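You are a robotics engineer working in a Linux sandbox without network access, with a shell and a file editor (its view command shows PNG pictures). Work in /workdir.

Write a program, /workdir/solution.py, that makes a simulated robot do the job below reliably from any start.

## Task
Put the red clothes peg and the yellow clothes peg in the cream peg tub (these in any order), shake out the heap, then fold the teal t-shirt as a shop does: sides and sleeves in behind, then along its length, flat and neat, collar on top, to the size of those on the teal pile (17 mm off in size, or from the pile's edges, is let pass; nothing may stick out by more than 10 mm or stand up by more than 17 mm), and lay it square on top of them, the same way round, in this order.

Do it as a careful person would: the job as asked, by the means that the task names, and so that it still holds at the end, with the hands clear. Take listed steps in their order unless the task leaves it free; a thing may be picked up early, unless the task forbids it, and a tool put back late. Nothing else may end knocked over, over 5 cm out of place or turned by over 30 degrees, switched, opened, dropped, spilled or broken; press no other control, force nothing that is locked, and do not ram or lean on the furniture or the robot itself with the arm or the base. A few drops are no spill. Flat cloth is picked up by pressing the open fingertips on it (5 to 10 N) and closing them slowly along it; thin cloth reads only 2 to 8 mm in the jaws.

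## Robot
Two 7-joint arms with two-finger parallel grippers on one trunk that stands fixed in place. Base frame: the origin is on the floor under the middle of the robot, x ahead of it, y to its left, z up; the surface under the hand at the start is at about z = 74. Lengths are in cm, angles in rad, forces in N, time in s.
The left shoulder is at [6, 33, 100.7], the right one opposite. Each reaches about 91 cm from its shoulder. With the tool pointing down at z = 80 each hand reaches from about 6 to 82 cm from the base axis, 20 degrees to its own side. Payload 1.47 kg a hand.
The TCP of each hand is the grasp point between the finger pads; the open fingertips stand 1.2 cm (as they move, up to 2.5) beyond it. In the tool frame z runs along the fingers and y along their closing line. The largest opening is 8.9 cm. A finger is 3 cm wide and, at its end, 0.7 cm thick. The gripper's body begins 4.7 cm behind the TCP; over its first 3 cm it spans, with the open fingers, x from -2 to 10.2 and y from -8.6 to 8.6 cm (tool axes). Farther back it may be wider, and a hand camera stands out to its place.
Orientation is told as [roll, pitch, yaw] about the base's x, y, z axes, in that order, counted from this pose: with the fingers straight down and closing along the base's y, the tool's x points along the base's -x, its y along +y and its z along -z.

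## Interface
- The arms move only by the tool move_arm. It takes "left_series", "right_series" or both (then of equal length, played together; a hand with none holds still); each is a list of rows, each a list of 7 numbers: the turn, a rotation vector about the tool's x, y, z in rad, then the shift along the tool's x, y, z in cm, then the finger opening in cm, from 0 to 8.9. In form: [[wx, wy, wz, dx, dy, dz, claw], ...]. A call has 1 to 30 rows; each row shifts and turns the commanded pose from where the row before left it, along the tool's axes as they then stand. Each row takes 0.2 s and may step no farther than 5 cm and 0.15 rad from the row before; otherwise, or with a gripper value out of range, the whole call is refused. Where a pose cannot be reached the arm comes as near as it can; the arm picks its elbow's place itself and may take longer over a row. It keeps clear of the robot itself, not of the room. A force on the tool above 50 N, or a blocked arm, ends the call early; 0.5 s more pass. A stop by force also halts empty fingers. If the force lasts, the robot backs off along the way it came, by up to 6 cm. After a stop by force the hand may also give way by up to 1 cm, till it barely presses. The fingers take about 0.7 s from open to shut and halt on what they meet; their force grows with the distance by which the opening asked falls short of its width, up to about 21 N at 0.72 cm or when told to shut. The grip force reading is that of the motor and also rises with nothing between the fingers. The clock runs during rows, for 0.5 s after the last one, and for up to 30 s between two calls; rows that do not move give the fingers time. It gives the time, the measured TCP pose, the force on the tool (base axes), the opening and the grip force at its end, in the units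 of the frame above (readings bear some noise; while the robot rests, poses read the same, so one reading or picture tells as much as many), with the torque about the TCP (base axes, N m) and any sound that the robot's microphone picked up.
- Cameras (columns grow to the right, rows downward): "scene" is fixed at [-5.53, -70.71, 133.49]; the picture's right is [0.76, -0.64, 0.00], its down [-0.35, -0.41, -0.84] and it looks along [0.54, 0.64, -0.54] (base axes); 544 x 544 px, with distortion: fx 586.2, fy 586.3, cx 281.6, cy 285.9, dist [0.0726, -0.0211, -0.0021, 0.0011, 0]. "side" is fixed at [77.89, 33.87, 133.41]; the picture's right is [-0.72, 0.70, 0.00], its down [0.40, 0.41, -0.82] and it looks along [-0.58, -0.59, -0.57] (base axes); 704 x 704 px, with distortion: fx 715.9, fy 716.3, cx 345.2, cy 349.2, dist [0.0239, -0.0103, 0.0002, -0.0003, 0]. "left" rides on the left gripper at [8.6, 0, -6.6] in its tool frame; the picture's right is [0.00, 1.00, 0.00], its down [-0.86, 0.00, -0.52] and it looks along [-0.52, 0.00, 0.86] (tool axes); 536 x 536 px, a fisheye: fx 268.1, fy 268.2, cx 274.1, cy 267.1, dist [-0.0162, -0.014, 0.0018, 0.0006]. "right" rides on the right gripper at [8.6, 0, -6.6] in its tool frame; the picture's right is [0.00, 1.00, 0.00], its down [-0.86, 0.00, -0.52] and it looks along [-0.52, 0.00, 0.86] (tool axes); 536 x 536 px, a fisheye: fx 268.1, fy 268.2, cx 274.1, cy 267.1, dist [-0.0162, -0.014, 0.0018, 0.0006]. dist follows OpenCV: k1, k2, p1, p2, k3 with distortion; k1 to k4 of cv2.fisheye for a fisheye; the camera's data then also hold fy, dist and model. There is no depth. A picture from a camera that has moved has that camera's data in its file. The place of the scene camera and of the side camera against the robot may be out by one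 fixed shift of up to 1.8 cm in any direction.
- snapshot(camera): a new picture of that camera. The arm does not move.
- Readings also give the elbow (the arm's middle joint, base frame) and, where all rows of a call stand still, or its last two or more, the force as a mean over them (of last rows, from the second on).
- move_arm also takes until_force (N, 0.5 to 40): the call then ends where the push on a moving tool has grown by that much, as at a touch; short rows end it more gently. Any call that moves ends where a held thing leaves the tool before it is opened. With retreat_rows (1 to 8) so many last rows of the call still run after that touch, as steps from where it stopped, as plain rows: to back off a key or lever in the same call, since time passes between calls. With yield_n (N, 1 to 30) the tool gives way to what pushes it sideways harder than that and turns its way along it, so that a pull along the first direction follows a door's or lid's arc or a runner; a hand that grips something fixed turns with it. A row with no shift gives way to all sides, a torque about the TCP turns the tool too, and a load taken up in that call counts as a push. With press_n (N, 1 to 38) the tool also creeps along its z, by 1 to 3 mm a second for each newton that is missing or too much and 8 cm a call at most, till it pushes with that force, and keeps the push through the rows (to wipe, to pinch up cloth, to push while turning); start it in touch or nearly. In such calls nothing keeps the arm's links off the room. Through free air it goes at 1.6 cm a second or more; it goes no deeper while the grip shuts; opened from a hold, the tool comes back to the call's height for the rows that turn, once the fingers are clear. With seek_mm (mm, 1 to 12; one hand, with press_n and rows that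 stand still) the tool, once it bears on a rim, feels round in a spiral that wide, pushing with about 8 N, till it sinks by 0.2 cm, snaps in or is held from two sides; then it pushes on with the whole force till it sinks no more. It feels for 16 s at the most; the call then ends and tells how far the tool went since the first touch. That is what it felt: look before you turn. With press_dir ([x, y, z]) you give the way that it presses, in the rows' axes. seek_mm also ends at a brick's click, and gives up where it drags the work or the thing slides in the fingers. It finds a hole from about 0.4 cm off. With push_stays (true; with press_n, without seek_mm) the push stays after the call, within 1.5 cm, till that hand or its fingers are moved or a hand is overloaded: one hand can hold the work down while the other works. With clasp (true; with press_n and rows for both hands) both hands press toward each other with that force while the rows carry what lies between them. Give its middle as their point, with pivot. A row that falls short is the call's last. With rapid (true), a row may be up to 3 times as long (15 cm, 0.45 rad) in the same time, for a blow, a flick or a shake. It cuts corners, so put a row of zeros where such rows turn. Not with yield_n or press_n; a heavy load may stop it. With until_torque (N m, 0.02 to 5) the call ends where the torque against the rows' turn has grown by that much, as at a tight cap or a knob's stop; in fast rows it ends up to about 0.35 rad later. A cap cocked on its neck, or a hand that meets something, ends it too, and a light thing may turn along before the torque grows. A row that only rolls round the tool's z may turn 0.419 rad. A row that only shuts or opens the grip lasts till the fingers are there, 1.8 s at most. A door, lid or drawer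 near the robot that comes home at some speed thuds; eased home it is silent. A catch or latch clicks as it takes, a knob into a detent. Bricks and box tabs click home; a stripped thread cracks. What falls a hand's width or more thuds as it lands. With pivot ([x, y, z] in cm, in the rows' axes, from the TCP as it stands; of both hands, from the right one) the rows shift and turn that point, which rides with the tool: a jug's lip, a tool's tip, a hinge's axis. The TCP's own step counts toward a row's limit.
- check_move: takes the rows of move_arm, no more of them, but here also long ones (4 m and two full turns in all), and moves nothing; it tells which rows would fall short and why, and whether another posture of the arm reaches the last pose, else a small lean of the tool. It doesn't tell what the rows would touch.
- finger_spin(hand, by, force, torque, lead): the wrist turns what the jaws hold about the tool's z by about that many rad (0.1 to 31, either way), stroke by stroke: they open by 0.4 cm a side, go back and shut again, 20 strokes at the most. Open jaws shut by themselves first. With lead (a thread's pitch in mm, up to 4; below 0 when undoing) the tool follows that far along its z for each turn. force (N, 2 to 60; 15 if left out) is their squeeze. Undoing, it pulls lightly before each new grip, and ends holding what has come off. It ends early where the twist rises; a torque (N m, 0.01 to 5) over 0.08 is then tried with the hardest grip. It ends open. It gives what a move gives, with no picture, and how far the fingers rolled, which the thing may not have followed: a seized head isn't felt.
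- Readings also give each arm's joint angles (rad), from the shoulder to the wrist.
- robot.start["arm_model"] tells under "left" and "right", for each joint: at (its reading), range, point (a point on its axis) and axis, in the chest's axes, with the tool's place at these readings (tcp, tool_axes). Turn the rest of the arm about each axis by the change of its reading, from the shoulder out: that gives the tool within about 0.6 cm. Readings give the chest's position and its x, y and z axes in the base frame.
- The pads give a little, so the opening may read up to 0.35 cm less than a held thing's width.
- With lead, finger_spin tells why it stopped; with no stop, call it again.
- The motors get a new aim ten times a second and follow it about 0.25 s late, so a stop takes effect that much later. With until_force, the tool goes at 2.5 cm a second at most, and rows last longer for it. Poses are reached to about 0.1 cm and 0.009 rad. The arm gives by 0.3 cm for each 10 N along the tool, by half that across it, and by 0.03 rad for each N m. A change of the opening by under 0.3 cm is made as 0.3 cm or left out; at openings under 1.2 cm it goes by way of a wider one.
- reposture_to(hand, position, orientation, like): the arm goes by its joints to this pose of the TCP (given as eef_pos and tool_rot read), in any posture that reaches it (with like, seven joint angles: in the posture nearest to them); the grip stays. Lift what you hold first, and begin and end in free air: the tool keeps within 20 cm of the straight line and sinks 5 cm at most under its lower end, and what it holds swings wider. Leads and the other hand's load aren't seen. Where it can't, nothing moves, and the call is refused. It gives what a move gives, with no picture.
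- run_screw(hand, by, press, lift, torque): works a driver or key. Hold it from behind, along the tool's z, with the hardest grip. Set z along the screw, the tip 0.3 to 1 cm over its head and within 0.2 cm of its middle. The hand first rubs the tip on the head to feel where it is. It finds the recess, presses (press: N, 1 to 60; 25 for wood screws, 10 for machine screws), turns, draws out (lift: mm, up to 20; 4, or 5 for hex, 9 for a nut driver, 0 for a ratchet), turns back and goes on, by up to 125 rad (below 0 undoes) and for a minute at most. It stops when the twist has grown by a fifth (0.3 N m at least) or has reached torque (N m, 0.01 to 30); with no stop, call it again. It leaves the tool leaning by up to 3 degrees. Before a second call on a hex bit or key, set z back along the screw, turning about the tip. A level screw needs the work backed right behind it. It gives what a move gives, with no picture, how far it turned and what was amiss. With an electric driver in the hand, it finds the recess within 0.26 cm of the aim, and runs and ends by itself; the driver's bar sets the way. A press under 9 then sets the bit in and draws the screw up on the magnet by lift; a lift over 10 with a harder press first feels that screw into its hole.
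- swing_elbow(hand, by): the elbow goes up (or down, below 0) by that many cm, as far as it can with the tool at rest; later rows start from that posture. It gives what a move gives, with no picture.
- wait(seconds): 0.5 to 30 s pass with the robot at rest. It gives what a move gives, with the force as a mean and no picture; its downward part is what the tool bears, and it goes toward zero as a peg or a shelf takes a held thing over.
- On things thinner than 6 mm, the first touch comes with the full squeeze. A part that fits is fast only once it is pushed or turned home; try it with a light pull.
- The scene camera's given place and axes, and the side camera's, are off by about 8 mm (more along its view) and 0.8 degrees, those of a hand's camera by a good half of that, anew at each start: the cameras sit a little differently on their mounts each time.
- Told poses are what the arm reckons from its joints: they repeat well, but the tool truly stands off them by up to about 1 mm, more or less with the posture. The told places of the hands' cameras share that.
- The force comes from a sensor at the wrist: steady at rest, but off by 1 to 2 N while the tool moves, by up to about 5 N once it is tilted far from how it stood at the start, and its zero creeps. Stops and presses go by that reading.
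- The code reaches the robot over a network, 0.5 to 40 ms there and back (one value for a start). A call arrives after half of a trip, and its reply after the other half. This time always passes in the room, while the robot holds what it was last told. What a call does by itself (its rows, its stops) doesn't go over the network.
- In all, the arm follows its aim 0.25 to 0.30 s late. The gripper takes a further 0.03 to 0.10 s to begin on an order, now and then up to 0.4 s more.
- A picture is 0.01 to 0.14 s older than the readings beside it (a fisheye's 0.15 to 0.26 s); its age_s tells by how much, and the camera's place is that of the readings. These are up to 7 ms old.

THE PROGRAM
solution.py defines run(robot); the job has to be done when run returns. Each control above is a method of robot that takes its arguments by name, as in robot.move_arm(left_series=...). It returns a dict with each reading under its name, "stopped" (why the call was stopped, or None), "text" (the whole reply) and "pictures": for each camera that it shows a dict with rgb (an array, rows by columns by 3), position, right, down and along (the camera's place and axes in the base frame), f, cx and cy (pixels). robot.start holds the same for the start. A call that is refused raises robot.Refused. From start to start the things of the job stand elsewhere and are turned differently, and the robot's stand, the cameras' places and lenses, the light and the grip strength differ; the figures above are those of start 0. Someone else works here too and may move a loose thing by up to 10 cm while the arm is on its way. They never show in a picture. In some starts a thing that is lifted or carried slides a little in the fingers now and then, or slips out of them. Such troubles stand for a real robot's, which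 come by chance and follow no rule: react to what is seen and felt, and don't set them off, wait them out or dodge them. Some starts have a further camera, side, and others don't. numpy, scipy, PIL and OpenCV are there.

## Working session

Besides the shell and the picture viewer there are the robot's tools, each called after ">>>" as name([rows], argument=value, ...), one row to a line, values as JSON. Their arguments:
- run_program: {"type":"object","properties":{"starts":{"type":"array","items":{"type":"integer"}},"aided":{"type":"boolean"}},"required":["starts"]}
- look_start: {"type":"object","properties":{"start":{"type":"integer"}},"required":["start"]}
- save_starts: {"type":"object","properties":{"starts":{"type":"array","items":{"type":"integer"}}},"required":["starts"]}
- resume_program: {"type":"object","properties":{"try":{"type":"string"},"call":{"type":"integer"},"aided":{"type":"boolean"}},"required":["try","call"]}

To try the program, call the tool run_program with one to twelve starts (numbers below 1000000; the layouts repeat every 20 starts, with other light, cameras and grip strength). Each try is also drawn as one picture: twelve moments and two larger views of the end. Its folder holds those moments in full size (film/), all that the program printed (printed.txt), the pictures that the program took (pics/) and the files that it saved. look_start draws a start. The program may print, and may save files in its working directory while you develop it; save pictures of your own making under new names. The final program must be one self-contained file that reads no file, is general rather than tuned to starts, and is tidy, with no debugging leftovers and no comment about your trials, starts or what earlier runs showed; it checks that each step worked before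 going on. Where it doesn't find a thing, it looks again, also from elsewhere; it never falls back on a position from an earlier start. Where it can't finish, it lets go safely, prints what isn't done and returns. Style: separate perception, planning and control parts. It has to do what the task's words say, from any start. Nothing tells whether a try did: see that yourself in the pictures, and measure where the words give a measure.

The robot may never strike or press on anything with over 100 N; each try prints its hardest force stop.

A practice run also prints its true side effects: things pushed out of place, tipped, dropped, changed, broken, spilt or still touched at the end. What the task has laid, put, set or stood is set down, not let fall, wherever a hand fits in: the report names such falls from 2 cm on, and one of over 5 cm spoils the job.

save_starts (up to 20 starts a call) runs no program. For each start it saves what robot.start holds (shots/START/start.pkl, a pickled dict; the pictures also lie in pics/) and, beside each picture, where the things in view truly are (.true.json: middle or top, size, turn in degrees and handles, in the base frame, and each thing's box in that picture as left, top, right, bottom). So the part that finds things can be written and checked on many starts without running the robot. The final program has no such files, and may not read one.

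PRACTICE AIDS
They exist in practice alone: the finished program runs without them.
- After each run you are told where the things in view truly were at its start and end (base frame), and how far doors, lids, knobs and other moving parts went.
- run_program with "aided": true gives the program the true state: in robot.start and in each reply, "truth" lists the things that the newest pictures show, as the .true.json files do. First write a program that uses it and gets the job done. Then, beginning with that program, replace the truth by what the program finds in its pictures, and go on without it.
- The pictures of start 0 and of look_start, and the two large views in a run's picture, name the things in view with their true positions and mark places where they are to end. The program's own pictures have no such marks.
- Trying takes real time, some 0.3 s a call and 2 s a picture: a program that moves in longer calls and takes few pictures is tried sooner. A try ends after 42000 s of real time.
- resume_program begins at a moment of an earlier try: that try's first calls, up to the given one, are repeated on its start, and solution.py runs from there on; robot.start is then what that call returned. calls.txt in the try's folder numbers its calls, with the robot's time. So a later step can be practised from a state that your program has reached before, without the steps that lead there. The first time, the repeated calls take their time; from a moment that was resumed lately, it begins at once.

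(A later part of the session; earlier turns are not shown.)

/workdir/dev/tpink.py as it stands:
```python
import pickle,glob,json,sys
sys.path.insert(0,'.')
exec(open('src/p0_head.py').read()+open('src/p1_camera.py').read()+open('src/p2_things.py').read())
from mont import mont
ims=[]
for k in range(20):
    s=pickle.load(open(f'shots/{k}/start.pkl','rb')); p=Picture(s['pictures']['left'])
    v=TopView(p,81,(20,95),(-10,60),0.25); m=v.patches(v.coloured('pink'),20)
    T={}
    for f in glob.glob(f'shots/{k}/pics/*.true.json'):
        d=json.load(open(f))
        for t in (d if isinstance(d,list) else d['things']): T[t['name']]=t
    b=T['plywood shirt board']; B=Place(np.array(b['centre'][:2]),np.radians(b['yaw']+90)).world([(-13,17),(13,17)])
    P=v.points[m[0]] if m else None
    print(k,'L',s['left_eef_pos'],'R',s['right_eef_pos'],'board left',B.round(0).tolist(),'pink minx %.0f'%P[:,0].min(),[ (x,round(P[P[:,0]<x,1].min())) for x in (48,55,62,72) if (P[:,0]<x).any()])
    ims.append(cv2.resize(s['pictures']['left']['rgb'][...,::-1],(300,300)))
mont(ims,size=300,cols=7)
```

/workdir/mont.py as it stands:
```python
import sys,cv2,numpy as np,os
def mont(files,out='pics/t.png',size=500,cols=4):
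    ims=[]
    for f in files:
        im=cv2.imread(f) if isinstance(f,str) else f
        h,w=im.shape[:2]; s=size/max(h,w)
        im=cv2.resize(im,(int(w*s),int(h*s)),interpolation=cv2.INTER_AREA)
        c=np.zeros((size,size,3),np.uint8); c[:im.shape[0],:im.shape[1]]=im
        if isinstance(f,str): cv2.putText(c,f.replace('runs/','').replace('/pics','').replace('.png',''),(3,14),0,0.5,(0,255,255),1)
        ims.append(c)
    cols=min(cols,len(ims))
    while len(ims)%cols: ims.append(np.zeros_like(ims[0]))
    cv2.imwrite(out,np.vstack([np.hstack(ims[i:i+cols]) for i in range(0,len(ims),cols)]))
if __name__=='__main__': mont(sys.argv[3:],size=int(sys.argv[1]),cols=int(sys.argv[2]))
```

```bash
cd /workdir; for k in 18 13 8 10 15 1; do echo "=== $k"; grep -nE "Mishap|short|stopped|Error|END|lane|clos|clear" runs/013_start$k/log.txt | cut -c1-420; done; sed -n '1,200p' runs/013_start8/log.txt | grep -v snap | cut -c1-170 | head -32
```

```text
=== 18
27:#26 t=28.4 rt=6 n=6 put_peg_away/set_peg_down R[52.8, -44.1, 78.0] F[0.1, -0.2, 0.6] g1.48 until_force=3 stopped in row 6 (right hand): the force on the tool changed by as much as was asked; the  
43:#42 t=48.7 rt=6 n=6 put_peg_away/set_peg_down R[52.9, -47.1, 77.9] F[-0.1, 0.1, 0.1] g1.48 until_force=3 stopped in row 6 (right hand): the force on the tool changed by as much as was asked; the  
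54:   > plan_edge_hold ('hem', 'lane', -8.2, [array([ 59.75, -22.45]), array([59.75,  5.95])])
66:   > plan_edge_hold ('shoulders', 'lane', -8.8, [array([ 29.8 , -20.31]), array([29.65,  2.69])])
81:#69 t=102.6 rt=25 n=8 fold/fold_over L[65.7, -8.1, 77.6] F[-0.2, 0.6, -0.1] g2.49 R[35.7, -14.2, 77.6] F[0.2, -0.2, 0.1] g2.49  left hand out of reach, approached as far as the arm can: row 6 (row 6: the arm is stretched; short by 0.5 cm and 0.0 rad)
93:   !! Mishap ('a hand did not get to its place',) ['fold', 'fold_over']
110:    raise Mishap("a hand did not get to its place")
111:<run_path>.Mishap: a hand did not get to its place
113:END 386
=== 13
27:#26 t=27.0 rt=5 n=6 put_peg_away/set_peg_down R[48.3, -40.8, 77.8] F[0.2, 0.0, -0.2] g1.48 until_force=3 stopped in row 6 (right hand): the force on the tool changed by as much as was asked; the  
43:#42 t=45.9 rt=6 n=6 put_peg_away/set_peg_down R[48.1, -43.8, 77.8] F[0.2, -0.3, 0.2] g1.52 until_force=3 stopped in row 6 (right hand): the force on the tool changed by as much as was asked; the  
54:   > plan_edge_hold ('turn', 'lane', -5.5, [array([59.75,  8.65]), array([ 59.75, -19.75])])
75:   > plan_edge_hold ('shoulders', 'lane', -6.1, [array([ 29.8 , -17.61]), array([29.65,  5.39])])
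90:#77 t=114.4 rt=7 n=8 fold/fold_over L[65.8, -6.8, 84.9] F[-0.2, -0.2, 0.2] g2.52 R[35.5, -12.5, 85.6] F[0.1, -0.2, -0.6] g2.52  left hand out of reach, approached as far as the arm can: row 8 (row 8: the arm is stretched; short by 0.8 cm and 0.0 rad)
96:#83 t=122.1 rt=26 n=11 fold/fold_over L[35.5, -22.0, 84.1] F[-0.1, -0.4, 0.1] g0.0 R[65.9, -17.0, 80.8] F[-0.1, 0.0, -0.7] g0.72  left hand out of reach, approached as far as the arm can: row 4 (row 4: the arm would meet the other arm; short by 3.2 cm and 0.052 rad)
97:   !! Mishap ('the grip was lost or the way was blocked',) ['fold', 'fold_over']
111:    raise Mishap("the grip was lost or the way was blocked")
112:<run_path>.Mishap: the grip was lost or the way was blocked
114:END 1008
=== 8
27:#26 t=26.5 rt=6 n=6 put_peg_away/set_peg_down R[48.7, -33.2, 77.9] F[-0.1, 0.0, 0.7] g1.52 until_force=3 stopped in row 6 (right hand): the force on the tool changed by as much as was asked; the  
43:#42 t=45.1 rt=5 n=6 put_peg_away/set_peg_down R[48.5, -36.3, 77.9] F[0.0, 0.0, 0.6] g1.44 until_force=3 stopped in row 6 (right hand): the force on the tool changed by as much as was asked; the  
68:   > plan_edge_hold ('hem', 'lane', -2.0, [array([ 59.75, -16.15]), array([59.75, 12.25])])
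80:   > plan_edge_hold ('shoulders', 'lane', -2.0, [array([ 29.65, -13.45]), array([29.65,  9.55])])
103:END 423
=== 10
27:#26 t=26.8 rt=6 n=6 put_peg_away/set_peg_down R[48.6, -33.0, 77.9] F[0.0, -0.3, 0.8] g1.51 until_force=3 stopped in row 6 (right hand): the force on the tool changed by as much as was asked; the  
43:#42 t=47.7 rt=6 n=6 put_peg_away/set_peg_down R[48.8, -36.1, 77.9] F[0.0, -0.3, 0.9] g1.51 until_force=3 stopped in row 6 (right hand): the force on the tool changed by as much as was asked; the  
68:   > plan_edge_hold ('hem', 'lane', -2.0, [array([62.04,  2.19]), array([36.21, 13.99])])
80:   > plan_edge_hold ('shoulders', 'lane', -2.0, [array([ 29.65, -13.45]), array([29.65,  9.55])])
103:END 465
=== 15
27:#26 t=26.9 rt=5 n=6 put_peg_away/set_peg_down R[46.3, -34.8, 77.9] F[0.2, -0.4, 0.5] g1.51 until_force=3 stopped in row 6 (right hand): the force on the tool changed by as much as was asked; the  
43:#42 t=45.4 rt=5 n=6 put_peg_away/set_peg_down R[47.0, -37.9, 77.9] F[0.2, -0.1, 0.3] g1.48 until_force=3 stopped in row 6 (right hand): the force on the tool changed by as much as was asked; the  
54:   > plan_edge_hold ('hem', 'lane', -2.0, [array([ 59.75, -16.15]), array([59.75, 12.25])])
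66:   > plan_edge_hold ('shoulders', 'lane', -2.0, [array([ 29.65, -13.45]), array([29.65,  9.55])])
94:#82 t=120.3 rt=22 n=15 fold/fold_over L[25.2, 4.5, 81.8] F[0.7, -0.3, -0.2] g0.0 R[26.3, -8.5, 84.7] F[-0.3, -0.4, 0.5] g0.0  right hand out of reach, approached as far as the arm can: row 13 (row 13: the arm would meet the robot's body; short by 2.7 cm and 0.035 rad)
95:   !! Mishap ('the grip was lost or the way was blocked',) ['fold', 'fold_over']
109:    raise Mishap("the grip was lost or the way was blocked")
110:<run_path>.Mishap: the grip was lost or the way was blocked
112:END 552
=== 1
27:#26 t=26.7 rt=6 n=6 put_peg_away/set_peg_down R[49.3, -36.5, 77.9] F[-0.1, 0.0, 0.2] g1.47 until_force=3 stopped in row 6 (right hand): the force on the tool changed by as much as was asked; the  
43:#42 t=45.5 rt=5 n=6 put_peg_away/set_peg_down R[48.9, -39.8, 77.9] F[-0.2, -0.3, 0.5] g1.47 until_force=3 stopped in row 6 (right hand): the force on the tool changed by as much as was asked; the  
54:   > plan_edge_hold ('turn', 'lane', -2.0, [array([59.75, 12.25]), array([ 59.75, -16.15])])
75:   > plan_edge_hold ('shoulders', 'lane', -2.0, [array([ 29.65, -13.45]), array([29.65,  9.55])])
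103:#90 t=141.7 rt=11 n=15 fold/fold_over L[25.1, 4.2, 82.3] F[0.3, 0.2, -0.1] g0.0 R[26.2, -8.6, 84.7] F[-0.2, -0.3, 0.0] g0.0  right hand out of reach, approached as far as the arm can: row 13 (row 13: the arm would meet the robot's body; short by 2.5 cm and 0.035 rad)
104:   !! Mishap ('the grip was lost or the way was blocked',) ['fold', 'fold_over']
118:    raise Mishap("the grip was lost or the way was blocked")
119:<run_path>.Mishap: the grip was lost or the way was blocked
121:END 768
#1 t=2.2 rt=6 n=8 survey L[45.0, 3.7, 101.4] F[0.1, 0.1, 0.1] g8.88 R[44.0, -44.4, 101.4] F[0.0, -0.4, 0.0] g8.88  
#4 t=4.4 rt=5 n=8 survey L[44.4, -0.1, 109.4] F[0.0, 0.0, 0.0] g8.88 R[43.4, -48.0, 109.4] F[0.0, -0.1, 0.0] g8.88  
#7 t=5.5 rt=2 n=3 survey L[42.6, 5.1, 98.2] F[0.3, 0.7, -0.3] g8.88 R[41.7, -43.0, 98.2] F[-0.2, 0.2, 0.2] g8.88  
#10 t=8.1 rt=7 n=10 survey L[43.7, -1.4, 104.4] F[0.5, -0.4, 0.2] g8.88 R[42.7, -49.5, 104.4] F[0.3, -0.1, -0.2] g8.88  
#13 t=11.6 rt=8 n=7 survey/look_at_board L[42.0, 18.0, 112.0] F[-0.1, -0.1, 0.0] g8.88 R[41.4, -47.9, 105.4] F[0.4, 0.0, -0.3] g8.88  
   > find_board Place(origin=array([ 42.11, -46.56]), angle=np.float64(0.03707581934822445))
#15 t=13.0 rt=3 n=3 put_peg_away L[42.0, 18.0, 112.0] F[-0.3, -0.1, 0.0] g8.88 R[39.5, -46.5, 105.4] F[0.3, -0.1, 0.0] g8.88  
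#17 t=15.7 rt=7 n=4 put_peg_away/pick_peg R[37.7, -29.8, 87.9] F[0.2, -0.1, 0.1] g3.64  
#19 t=17.0 rt=4 n=3 put_peg_away/pick_peg R[37.8, -30.2, 79.9] F[0.1, 0.1, 0.0] g3.64  
#20 t=19.0 rt=5 n=7 put_peg_away/pick_peg R[37.8, -30.2, 77.5] F[0.2, 0.0, -0.1] g3.64 until_force=6  
#21 t=20.1 rt=3 n=1 put_peg_away/pick_peg R[37.7, -30.2, 77.5] F[0.3, 0.1, -0.2] g1.52  
#22 t=21.2 rt=3 n=3 put_peg_away/pick_peg R[37.8, -30.2, 85.0] F[0.2, 0.1, -0.4] g1.52  
#24 t=23.5 rt=6 n=4 put_peg_away/set_peg_down R[48.8, -33.3, 82.8] F[0.1, 0.0, -0.2] g1.52  
#25 t=24.6 rt=4 n=3 put_peg_away/set_peg_down R[48.7, -33.2, 79.4] F[0.2, -0.1, -0.1] g1.52  
#26 t=26.5 rt=6 n=6 put_peg_away/set_peg_down R[48.7, -33.2, 77.9] F[-0.1, 0.0, 0.7] g1.52 until_force=3 stopped in row 6 (right hand): the force on the tool changed by a
#27 t=27.4 rt=2 n=1 put_peg_away/set_peg_down R[48.7, -33.2, 77.9] F[0.1, 0.0, -0.1] g2.4  
#28 t=28.7 rt=3 n=3 put_peg_away/set_peg_down R[48.8, -33.2, 88.5] F[0.0, -0.4, -0.4] g2.4  
#29 t=30.0 rt=3 n=4 put_peg_away L[42.0, 18.0, 111.9] F[0.3, 0.4, -0.1] g8.88 R[39.5, -46.5, 105.4] F[0.0, 0.1, -0.1] g8.88  
#31 t=32.1 rt=4 n=3 put_peg_away L[42.0, 18.0, 112.0] F[0.1, 0.1, 0.0] g8.88 R[39.6, -46.5, 105.4] F[0.1, 0.0, 0.1] g8.84  
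#33 t=34.4 rt=5 n=3 put_peg_away/pick_peg R[37.0, -37.7, 87.9] F[0.2, -0.1, -0.3] g3.64  
#35 t=35.7 rt=3 n=3 put_peg_away/pick_peg R[36.9, -37.8, 79.9] F[0.0, 0.0, 0.0] g3.64  
#36 t=37.7 rt=4 n=7 put_peg_away/pick_peg R[36.9, -37.7, 77.5] F[0.2, -0.1, 0.0] g3.64 until_force=6  
#37 t=38.6 rt=3 n=1 put_peg_away/pick_peg R[36.9, -37.7, 77.5] F[0.3, -0.1, 0.3] g1.44  
#38 t=39.7 rt=4 n=3 put_peg_away/pick_peg R[36.9, -37.8, 84.9] F[-0.3, -0.3, -0.4] g1.44  
#40 t=42.1 rt=6 n=4 put_peg_away/set_peg_down R[48.6, -36.2, 82.7] F[0.2, -0.2, -0.1] g1.44  
#41 t=43.2 rt=3 n=3 put_peg_away/set_peg_down R[48.4, -36.4, 79.5] F[0.3, -0.1, 0.0] g1.44  
#42 t=45.1 rt=5 n=6 put_peg_away/set_peg_down R[48.5, -36.3, 77.9] F[0.0, 0.0, 0.6] g1.44 until_force=3 stopped in row 6 (right hand): the force on the tool changed by as
#43 t=46.0 rt=4 n=1 put_peg_away/set_peg_down R[48.5, -36.3, 77.9] F[0.2, -0.2, -0.3] g2.44  
#44 t=47.2 rt=2 n=3 put_peg_away/set_peg_down R[48.5, -36.3, 88.5] F[0.4, -0.4, -0.4] g2.44  
#45 t=48.5 rt=3 n=4 put_peg_away L[42.0, 18.0, 111.9] F[-0.2, 0.6, 0.0] g8.88 R[39.6, -46.3, 105.5] F[0.2, 0.8, -0.5] g8.88  
#47 t=51.4 rt=5 n=6 _fake_look/look_at_shirt L[45.0, 13.0, 112.0] F[0.3, -0.3, 0.2] g8.88 R[45.2, -12.8, 111.9] F[0.3, 0.1, -0.1] g8.88  
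   > fit ('HEM', None)
```

```bash
cd /workdir; sed -n '76,93p' runs/013_start18/log.txt | grep -v snap | cut -c1-400; sed -n '92,97p' runs/013_start13/log.txt | grep -v snap | cut -c1-400;  sed -n '84,95p' runs/013_start15/log.txt | grep -v snap | cut -c1-300; python dev/tpink.py | cut -c1-200; python - <<'E'
import pickle,json
s=pickle.load(open('shots/0/start.pkl','rb')); print(json.dumps(s['arm_model']['left'])[:1500])
E
```

```text
   > fit ('TOP', 0.95)
   > lying (array([67.71, -8.85]), -0.001, (True, True, np.False_))
#66 t=96.2 rt=8 n=8 fold/fold_over L[66.2, 6.7, 77.6] F[-0.7, -1.1, 7.8] g2.99 R[35.4, 12.9, 77.1] F[0.1, -0.2, 0.3] g2.96  
#67 t=98.1 rt=8 n=7 fold/fold_over L[65.9, 5.5, 77.0] F[0.0, 0.4, 0.1] g0.0 R[35.5, 11.8, 76.5] F[0.5, 1.8, 3.5] g0.0 press_n=6  
#68 t=100.9 rt=10 n=11 fold/fold_over L[65.8, -3.4, 77.8] F[0.1, 0.1, 0.1] g0.0 R[35.6, -9.0, 77.7] F[-0.4, -0.2, -0.3] g0.0  
#69 t=102.6 rt=25 n=8 fold/fold_over L[65.7, -8.1, 77.6] F[-0.2, 0.6, -0.1] g2.49 R[35.7, -14.2, 77.6] F[0.2, -0.2, 0.1] g2.49  left hand out of reach, approached as far as the arm can: row 6 (row 6: the arm is stretched; short by 0.5 cm and 0.0 rad)
#70 t=104.5 rt=7 n=7 _fake_look/look_at_shirt L[45.1, 4.4, 112.0] F[0.0, 0.0, 0.3] g8.87 R[44.9, -21.6, 112.0] F[0.1, 0.0, 0.0] g8.84  
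#73 t=106.8 rt=6 n=8 fold/fold_over L[35.4, -30.6, 77.2] F[0.1, 0.0, 0.3] g2.96 R[65.9, -24.6, 77.0] F[0.0, 0.0, 0.0] g2.96  
#74 t=108.8 rt=5 n=7 fold/fold_over L[35.4, -29.5, 76.4] F[0.5, -1.6, 3.8] g0.0 R[66.0, -23.4, 76.5] F[-1.1, -1.0, 5.5] g0.0 press_n=6  
#75 t=111.6 rt=9 n=11 fold/fold_over L[35.7, -7.3, 77.6] F[0.3, 0.0, 0.3] g0.0 R[66.0, -13.4, 77.3] F[-0.2, 0.3, -0.5] g0.0  
#76 t=114.5 rt=7 n=8 fold/fold_over L[35.7, -2.4, 86.1] F[0.0, 0.0, 0.1] g2.49 R[66.0, -7.9, 85.5] F[0.1, -0.3, -0.1] g2.49  
#77 t=117.0 rt=6 n=6 _fake_look/look_at_shirt L[45.2, 4.4, 111.9] F[-0.1, 0.0, 0.0] g8.87 R[45.1, -21.6, 111.9] F[0.0, -0.1, 0.1] g8.87  
#80 t=119.5 rt=7 n=9 fold/fold_over L[67.9, -0.9, 76.9] F[21.7, 8.1, -3.5] g3.25 R[66.7, -15.4, 76.6] F[-21.7, -7.9, 3.9] g3.16  
   !! Mishap ('a hand did not get to its place',) ['fold', 'fold_over']
#81 t=118.5 rt=10 n=8 fold/fold_over L[35.4, -28.0, 76.5] F[-0.7, -0.2, 1.3] g2.96 R[66.0, -21.7, 77.1] F[-0.4, -0.5, 2.3] g2.96  
#82 t=120.5 rt=30 n=7 fold/fold_over L[35.5, -26.8, 76.4] F[-0.1, -2.5, 4.0] g0.0 R[66.1, -20.6, 77.0] F[0.0, -2.3, 6.2] g0.76 press_n=6  
#83 t=122.1 rt=26 n=11 fold/fold_over L[35.5, -22.0, 84.1] F[-0.1, -0.4, 0.1] g0.0 R[65.9, -17.0, 80.8] F[-0.1, 0.0, -0.7] g0.72  left hand out of reach, approached as far as the arm can: row 4 (row 4: the arm would meet the other arm; short by 3.2 cm and 0.052 rad)
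   !! Mishap ('the grip was lost or the way was blocked',) ['fold', 'fold_over']
#73 t=102.2 rt=6 n=8 fold/fold_over L[35.5, -23.7, 76.8] F[0.7, -0.2, -0.3] g3.02 R[65.9, -17.5, 77.0] F[0.1, -0.2, 0.0] g2.95  
#74 t=104.2 rt=6 n=7 fold/fold_over L[35.6, -22.7, 76.4] F[1.2, -2.0, 3.4] g0.0 R[65.9, -16.2, 76.4] F[0.6, -2.2, 5.4] g0.0 press_n=6  
#75 t=107.0 rt=18 n=11 fold/fold_over L[35.5, -0.5, 77.7] F[0.3, -0.2, 0.0] g0.0 R[66.0, -6.5, 77.4] F[0.3, -0.4, 0.0] g0.0  
#76 t=109.2 rt=48 n=8 fold/fold_over L[35.6, 4.2, 86.2] F[0.3, -0.9, -0.2] g2.52 R[65.9, -1.1, 85.5] F[0.5, -0.1, -0.5] g2.52  
#77 t=111.7 rt=60 n=6 _fake_look/look_at_shirt L[44.8, 10.8, 112.0] F[0.3, 0.1, -0.3] g8.89 R[45.1, -15.1, 111.9] F[0.1, 0.0, 0.0] g8.89  
#80 t=115.0 rt=16 n=9 fold/fold_over L[67.4, 4.7, 77.1] F[0.3, 0.1, -0.3] g3.17 R[67.3, -8.5, 77.0] F[0.2, -0.2, 0.2] g3.24  
#81 t=117.0 rt=12 n=7 fold/fold_over L[66.3, 4.6, 76.4] F[3.3, -0.1, 4.5] g0.0 R[66.0, -8.5, 76.4] F[0.2, -0.7, 3.5] g0.0 press_n=6  
#82 t=120.3 rt=22 n=15 fold/fold_over L[25.2, 4.5, 81.8] F[0.7, -0.3, -0.2] g0.0 R[26.3, -8.5, 84.7] F[-0.3, -0.4, 0.5] g0.0  right hand out of reach, approached as far as the arm can: row 13 (row 13: the arm would meet the robot's body; short by 2.7 cm and 0.035 rad)
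   !! Mishap ('the grip was lost or the way was blocked',) ['fold', 'fold_over']
0 L [39.06, -3.49, 105.56] R [41.02, -48.72, 103.99] board left [[31.0, -29.0], [57.0, -29.0]] pink minx 50 [(55, 17), (62, 17), (72, 17)]
1 L [45.95, -5.22, 98.06] R [39.06, -51.51, 105.22] board left [[30.0, -30.0], [56.0, -34.0]] pink minx 42 [(48, 15), (55, 15), (62, 15), (72, 15)]
2 L [38.93, -4.02, 108.28] R [39.31, -50.65, 107.77] board left [[27.0, -33.0], [53.0, -33.0]] pink minx 49 [(55, 14), (62, 14), (72, 14)]
3 L [38.71, -5.9, 105.2] R [37.57, -55.12, 100.18] board left [[36.0, -37.0], [62.0, -38.0]] pink minx 41 [(48, 13), (55, 13), (62, 13), (72, 13)]
4 L [46.04, -4.78, 102.03] R [41.2, -49.49, 105.81] board left [[30.0, -31.0], [56.0, -32.0]] pink minx 52 [(55, 18), (62, 18), (72, 18)]
5 L [45.86, -6.24, 98.03] R [36.25, -45.28, 110.98] board left [[27.0, -32.0], [52.0, -30.0]] pink minx 50 [(55, 17), (62, 16), (72, 16)]
6 L [52.28, -0.89, 102.66] R [43.12, -47.4, 103.98] board left [[32.0, -29.0], [58.0, -31.0]] pink minx 58 [(62, 19), (72, 19)]
7 L [46.27, 0.7, 103.88] R [47.13, -46.18, 108.56] board left [[29.0, -32.0], [55.0, -30.0]] pink minx 45 [(48, 18), (55, 18), (62, 18), (72, 18)]
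8 L [45.78, -6.81, 101.8] R [43.69, -46.9, 103.73] board left [[29.0, -30.0], [54.0, -29.0]] pink minx 48 [(55, 15), (62, 14), (72, 14)]
9 L [38.73, -5.89, 109.54] R [40.46, -52.21, 108.74] board left [[28.0, -28.0], [54.0, -28.0]] pink minx 50 [(55, 17), (62, 17), (72, 17)]
10 L [46.17, -1.8, 102.51] R [35.68, -43.3, 108.86] board left [[29.0, -30.0], [55.0, -29.0]] pink minx 39 [(48, 15), (55, 15), (62, 15), (72, 15)]
11 L [46.08, -4.33, 101.6] R [38.0, -47.86, 106.94] board left [[27.0, -36.0], [53.0, -35.0]] pink minx 48 [(55, 16), (62, 15), (72, 15)]
12 L [45.78, -6.86, 103.79] R [37.52, -51.91, 107.37] board left [[34.0, -35.0], [60.0, -35.0]] pink minx 62 [(62, 18), (72, 18)]
13 L [46.22, -2.77, 102.23] R [37.42, -54.58, 111.03] board left [[29.0, -35.0], [55.0, -37.0]] pink minx 46 [(48, 13), (55, 12), (62, 12), (72, 12)]
14 L [49.84, 0.47, 104.67] R [41.33, -49.6, 101.04] board left [[29.0, -29.0], [55.0, -32.0]] pink minx 47 [(48, 22), (55, 22), (62, 21), (72, 21)]
15 L [38.56, -6.57, 109.68] R [34.0, -51.64, 101.31] board left [[26.0, -35.0], [51.0, -30.0]] pink minx 60 [(62, 21), (72, 21)]
16 L [50.78, -1.26, 101.86] R [43.27, -47.26, 106.43] board left [[29.0, -30.0], [55.0, -29.0]] pink minx 49 [(55, 17), (62, 17), (72, 17)]
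17 L [51.51, -1.38, 100.46] R [28.14, -42.31, 102.05] board left [[26.0, -38.0], [52.0, -36.0]] pink minx 44 [(48, 17), (55, 17), (62, 16), (72, 16)]
18 L [38.94, -4.41, 108.8] R [37.44, -52.07, 111.05] board left [[32.0, -41.0], [58.0, -40.0]] pink minx 50 [(55, 10), (62, 10), (72, 10)]
19 L [46.16, -3.36, 101.78] R [36.54, -52.67, 109.62] board left [[28.0, -32.0], [54.0, -31.0]] pink minx 53 [(55, 18), (62, 18), (72, 18)]
{"at": [0.75032, 0.04433, 0.08692, 1.73503, -0.00401, 1.36153, -2.30209], "range": [[-3.05433, 3.05433], [-2.02458, 2.05949], [-3.05433, 3.05433], [-0.05236, 3.15905], [-3.05433, 3.05433], [-1.65806, 3.10669], [-3.05433, 3.05433]], "point": [[6.0, 33.0, 0.0], [6.0, 33.0, 0.0], [6.95, 32.12, 29.27], [10.46, 28.22, 29.04], [33.98, 2.15, 29.54], [33.98, 2.15, 29.54], [39.07, -3.51, 19.85]], "axis": [[0.0, 0.0, -1.0], [0.6818, 0.7315, 0.0], [-0.0324, 0.0302, -0.999], [0.7426, 0.6697, -0.0038], [-0.6546, 0.7271, 0.2068], [0.7432, 0.6691, 0.0002], [-0.0008, 0.0007, 1.0]], "slides": [false, false, false, false, false, false, false], "tcp": [39.08, -3.52, 4.87], "tool_axes": [[-1.0, -0.0016, -0.0008], [-0.0016, 1.0, -0.0007], [0.0008, -0.0007, -1.0]]}
```

View /workdir/runs/013_start15/film.png

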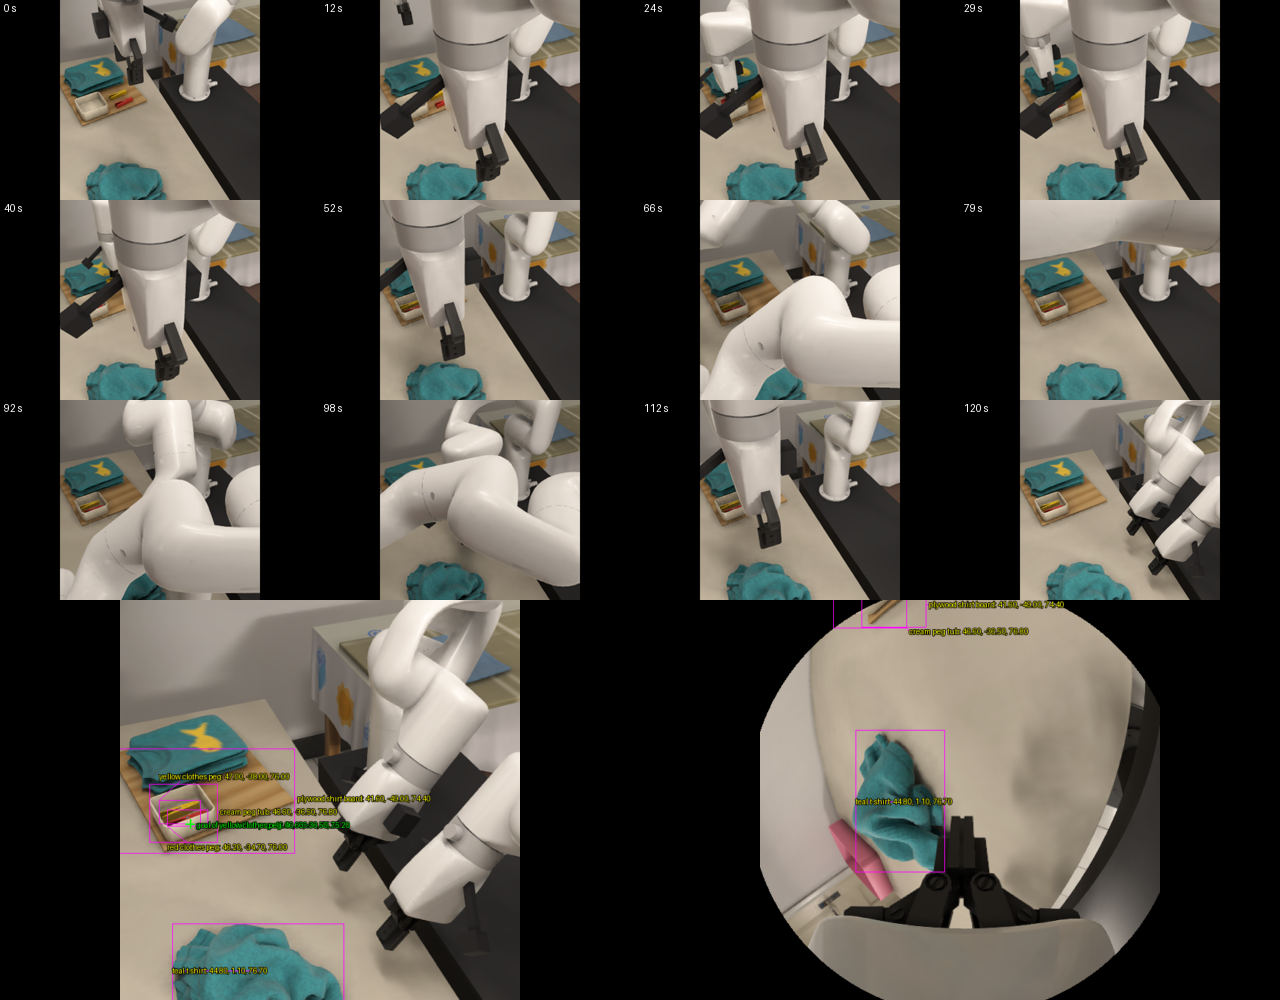

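```bash
cd /workdir && wc -l src/*
```

```text
   81 src/p0_head.py
  210 src/p1_camera.py
  105 src/p2_things.py
   74 src/p3_shirt.py
  152 src/p4_paths.py
  212 src/p5_plans.py
  107 src/p6_control.py
  281 src/p7_job.py
 1222 total
```

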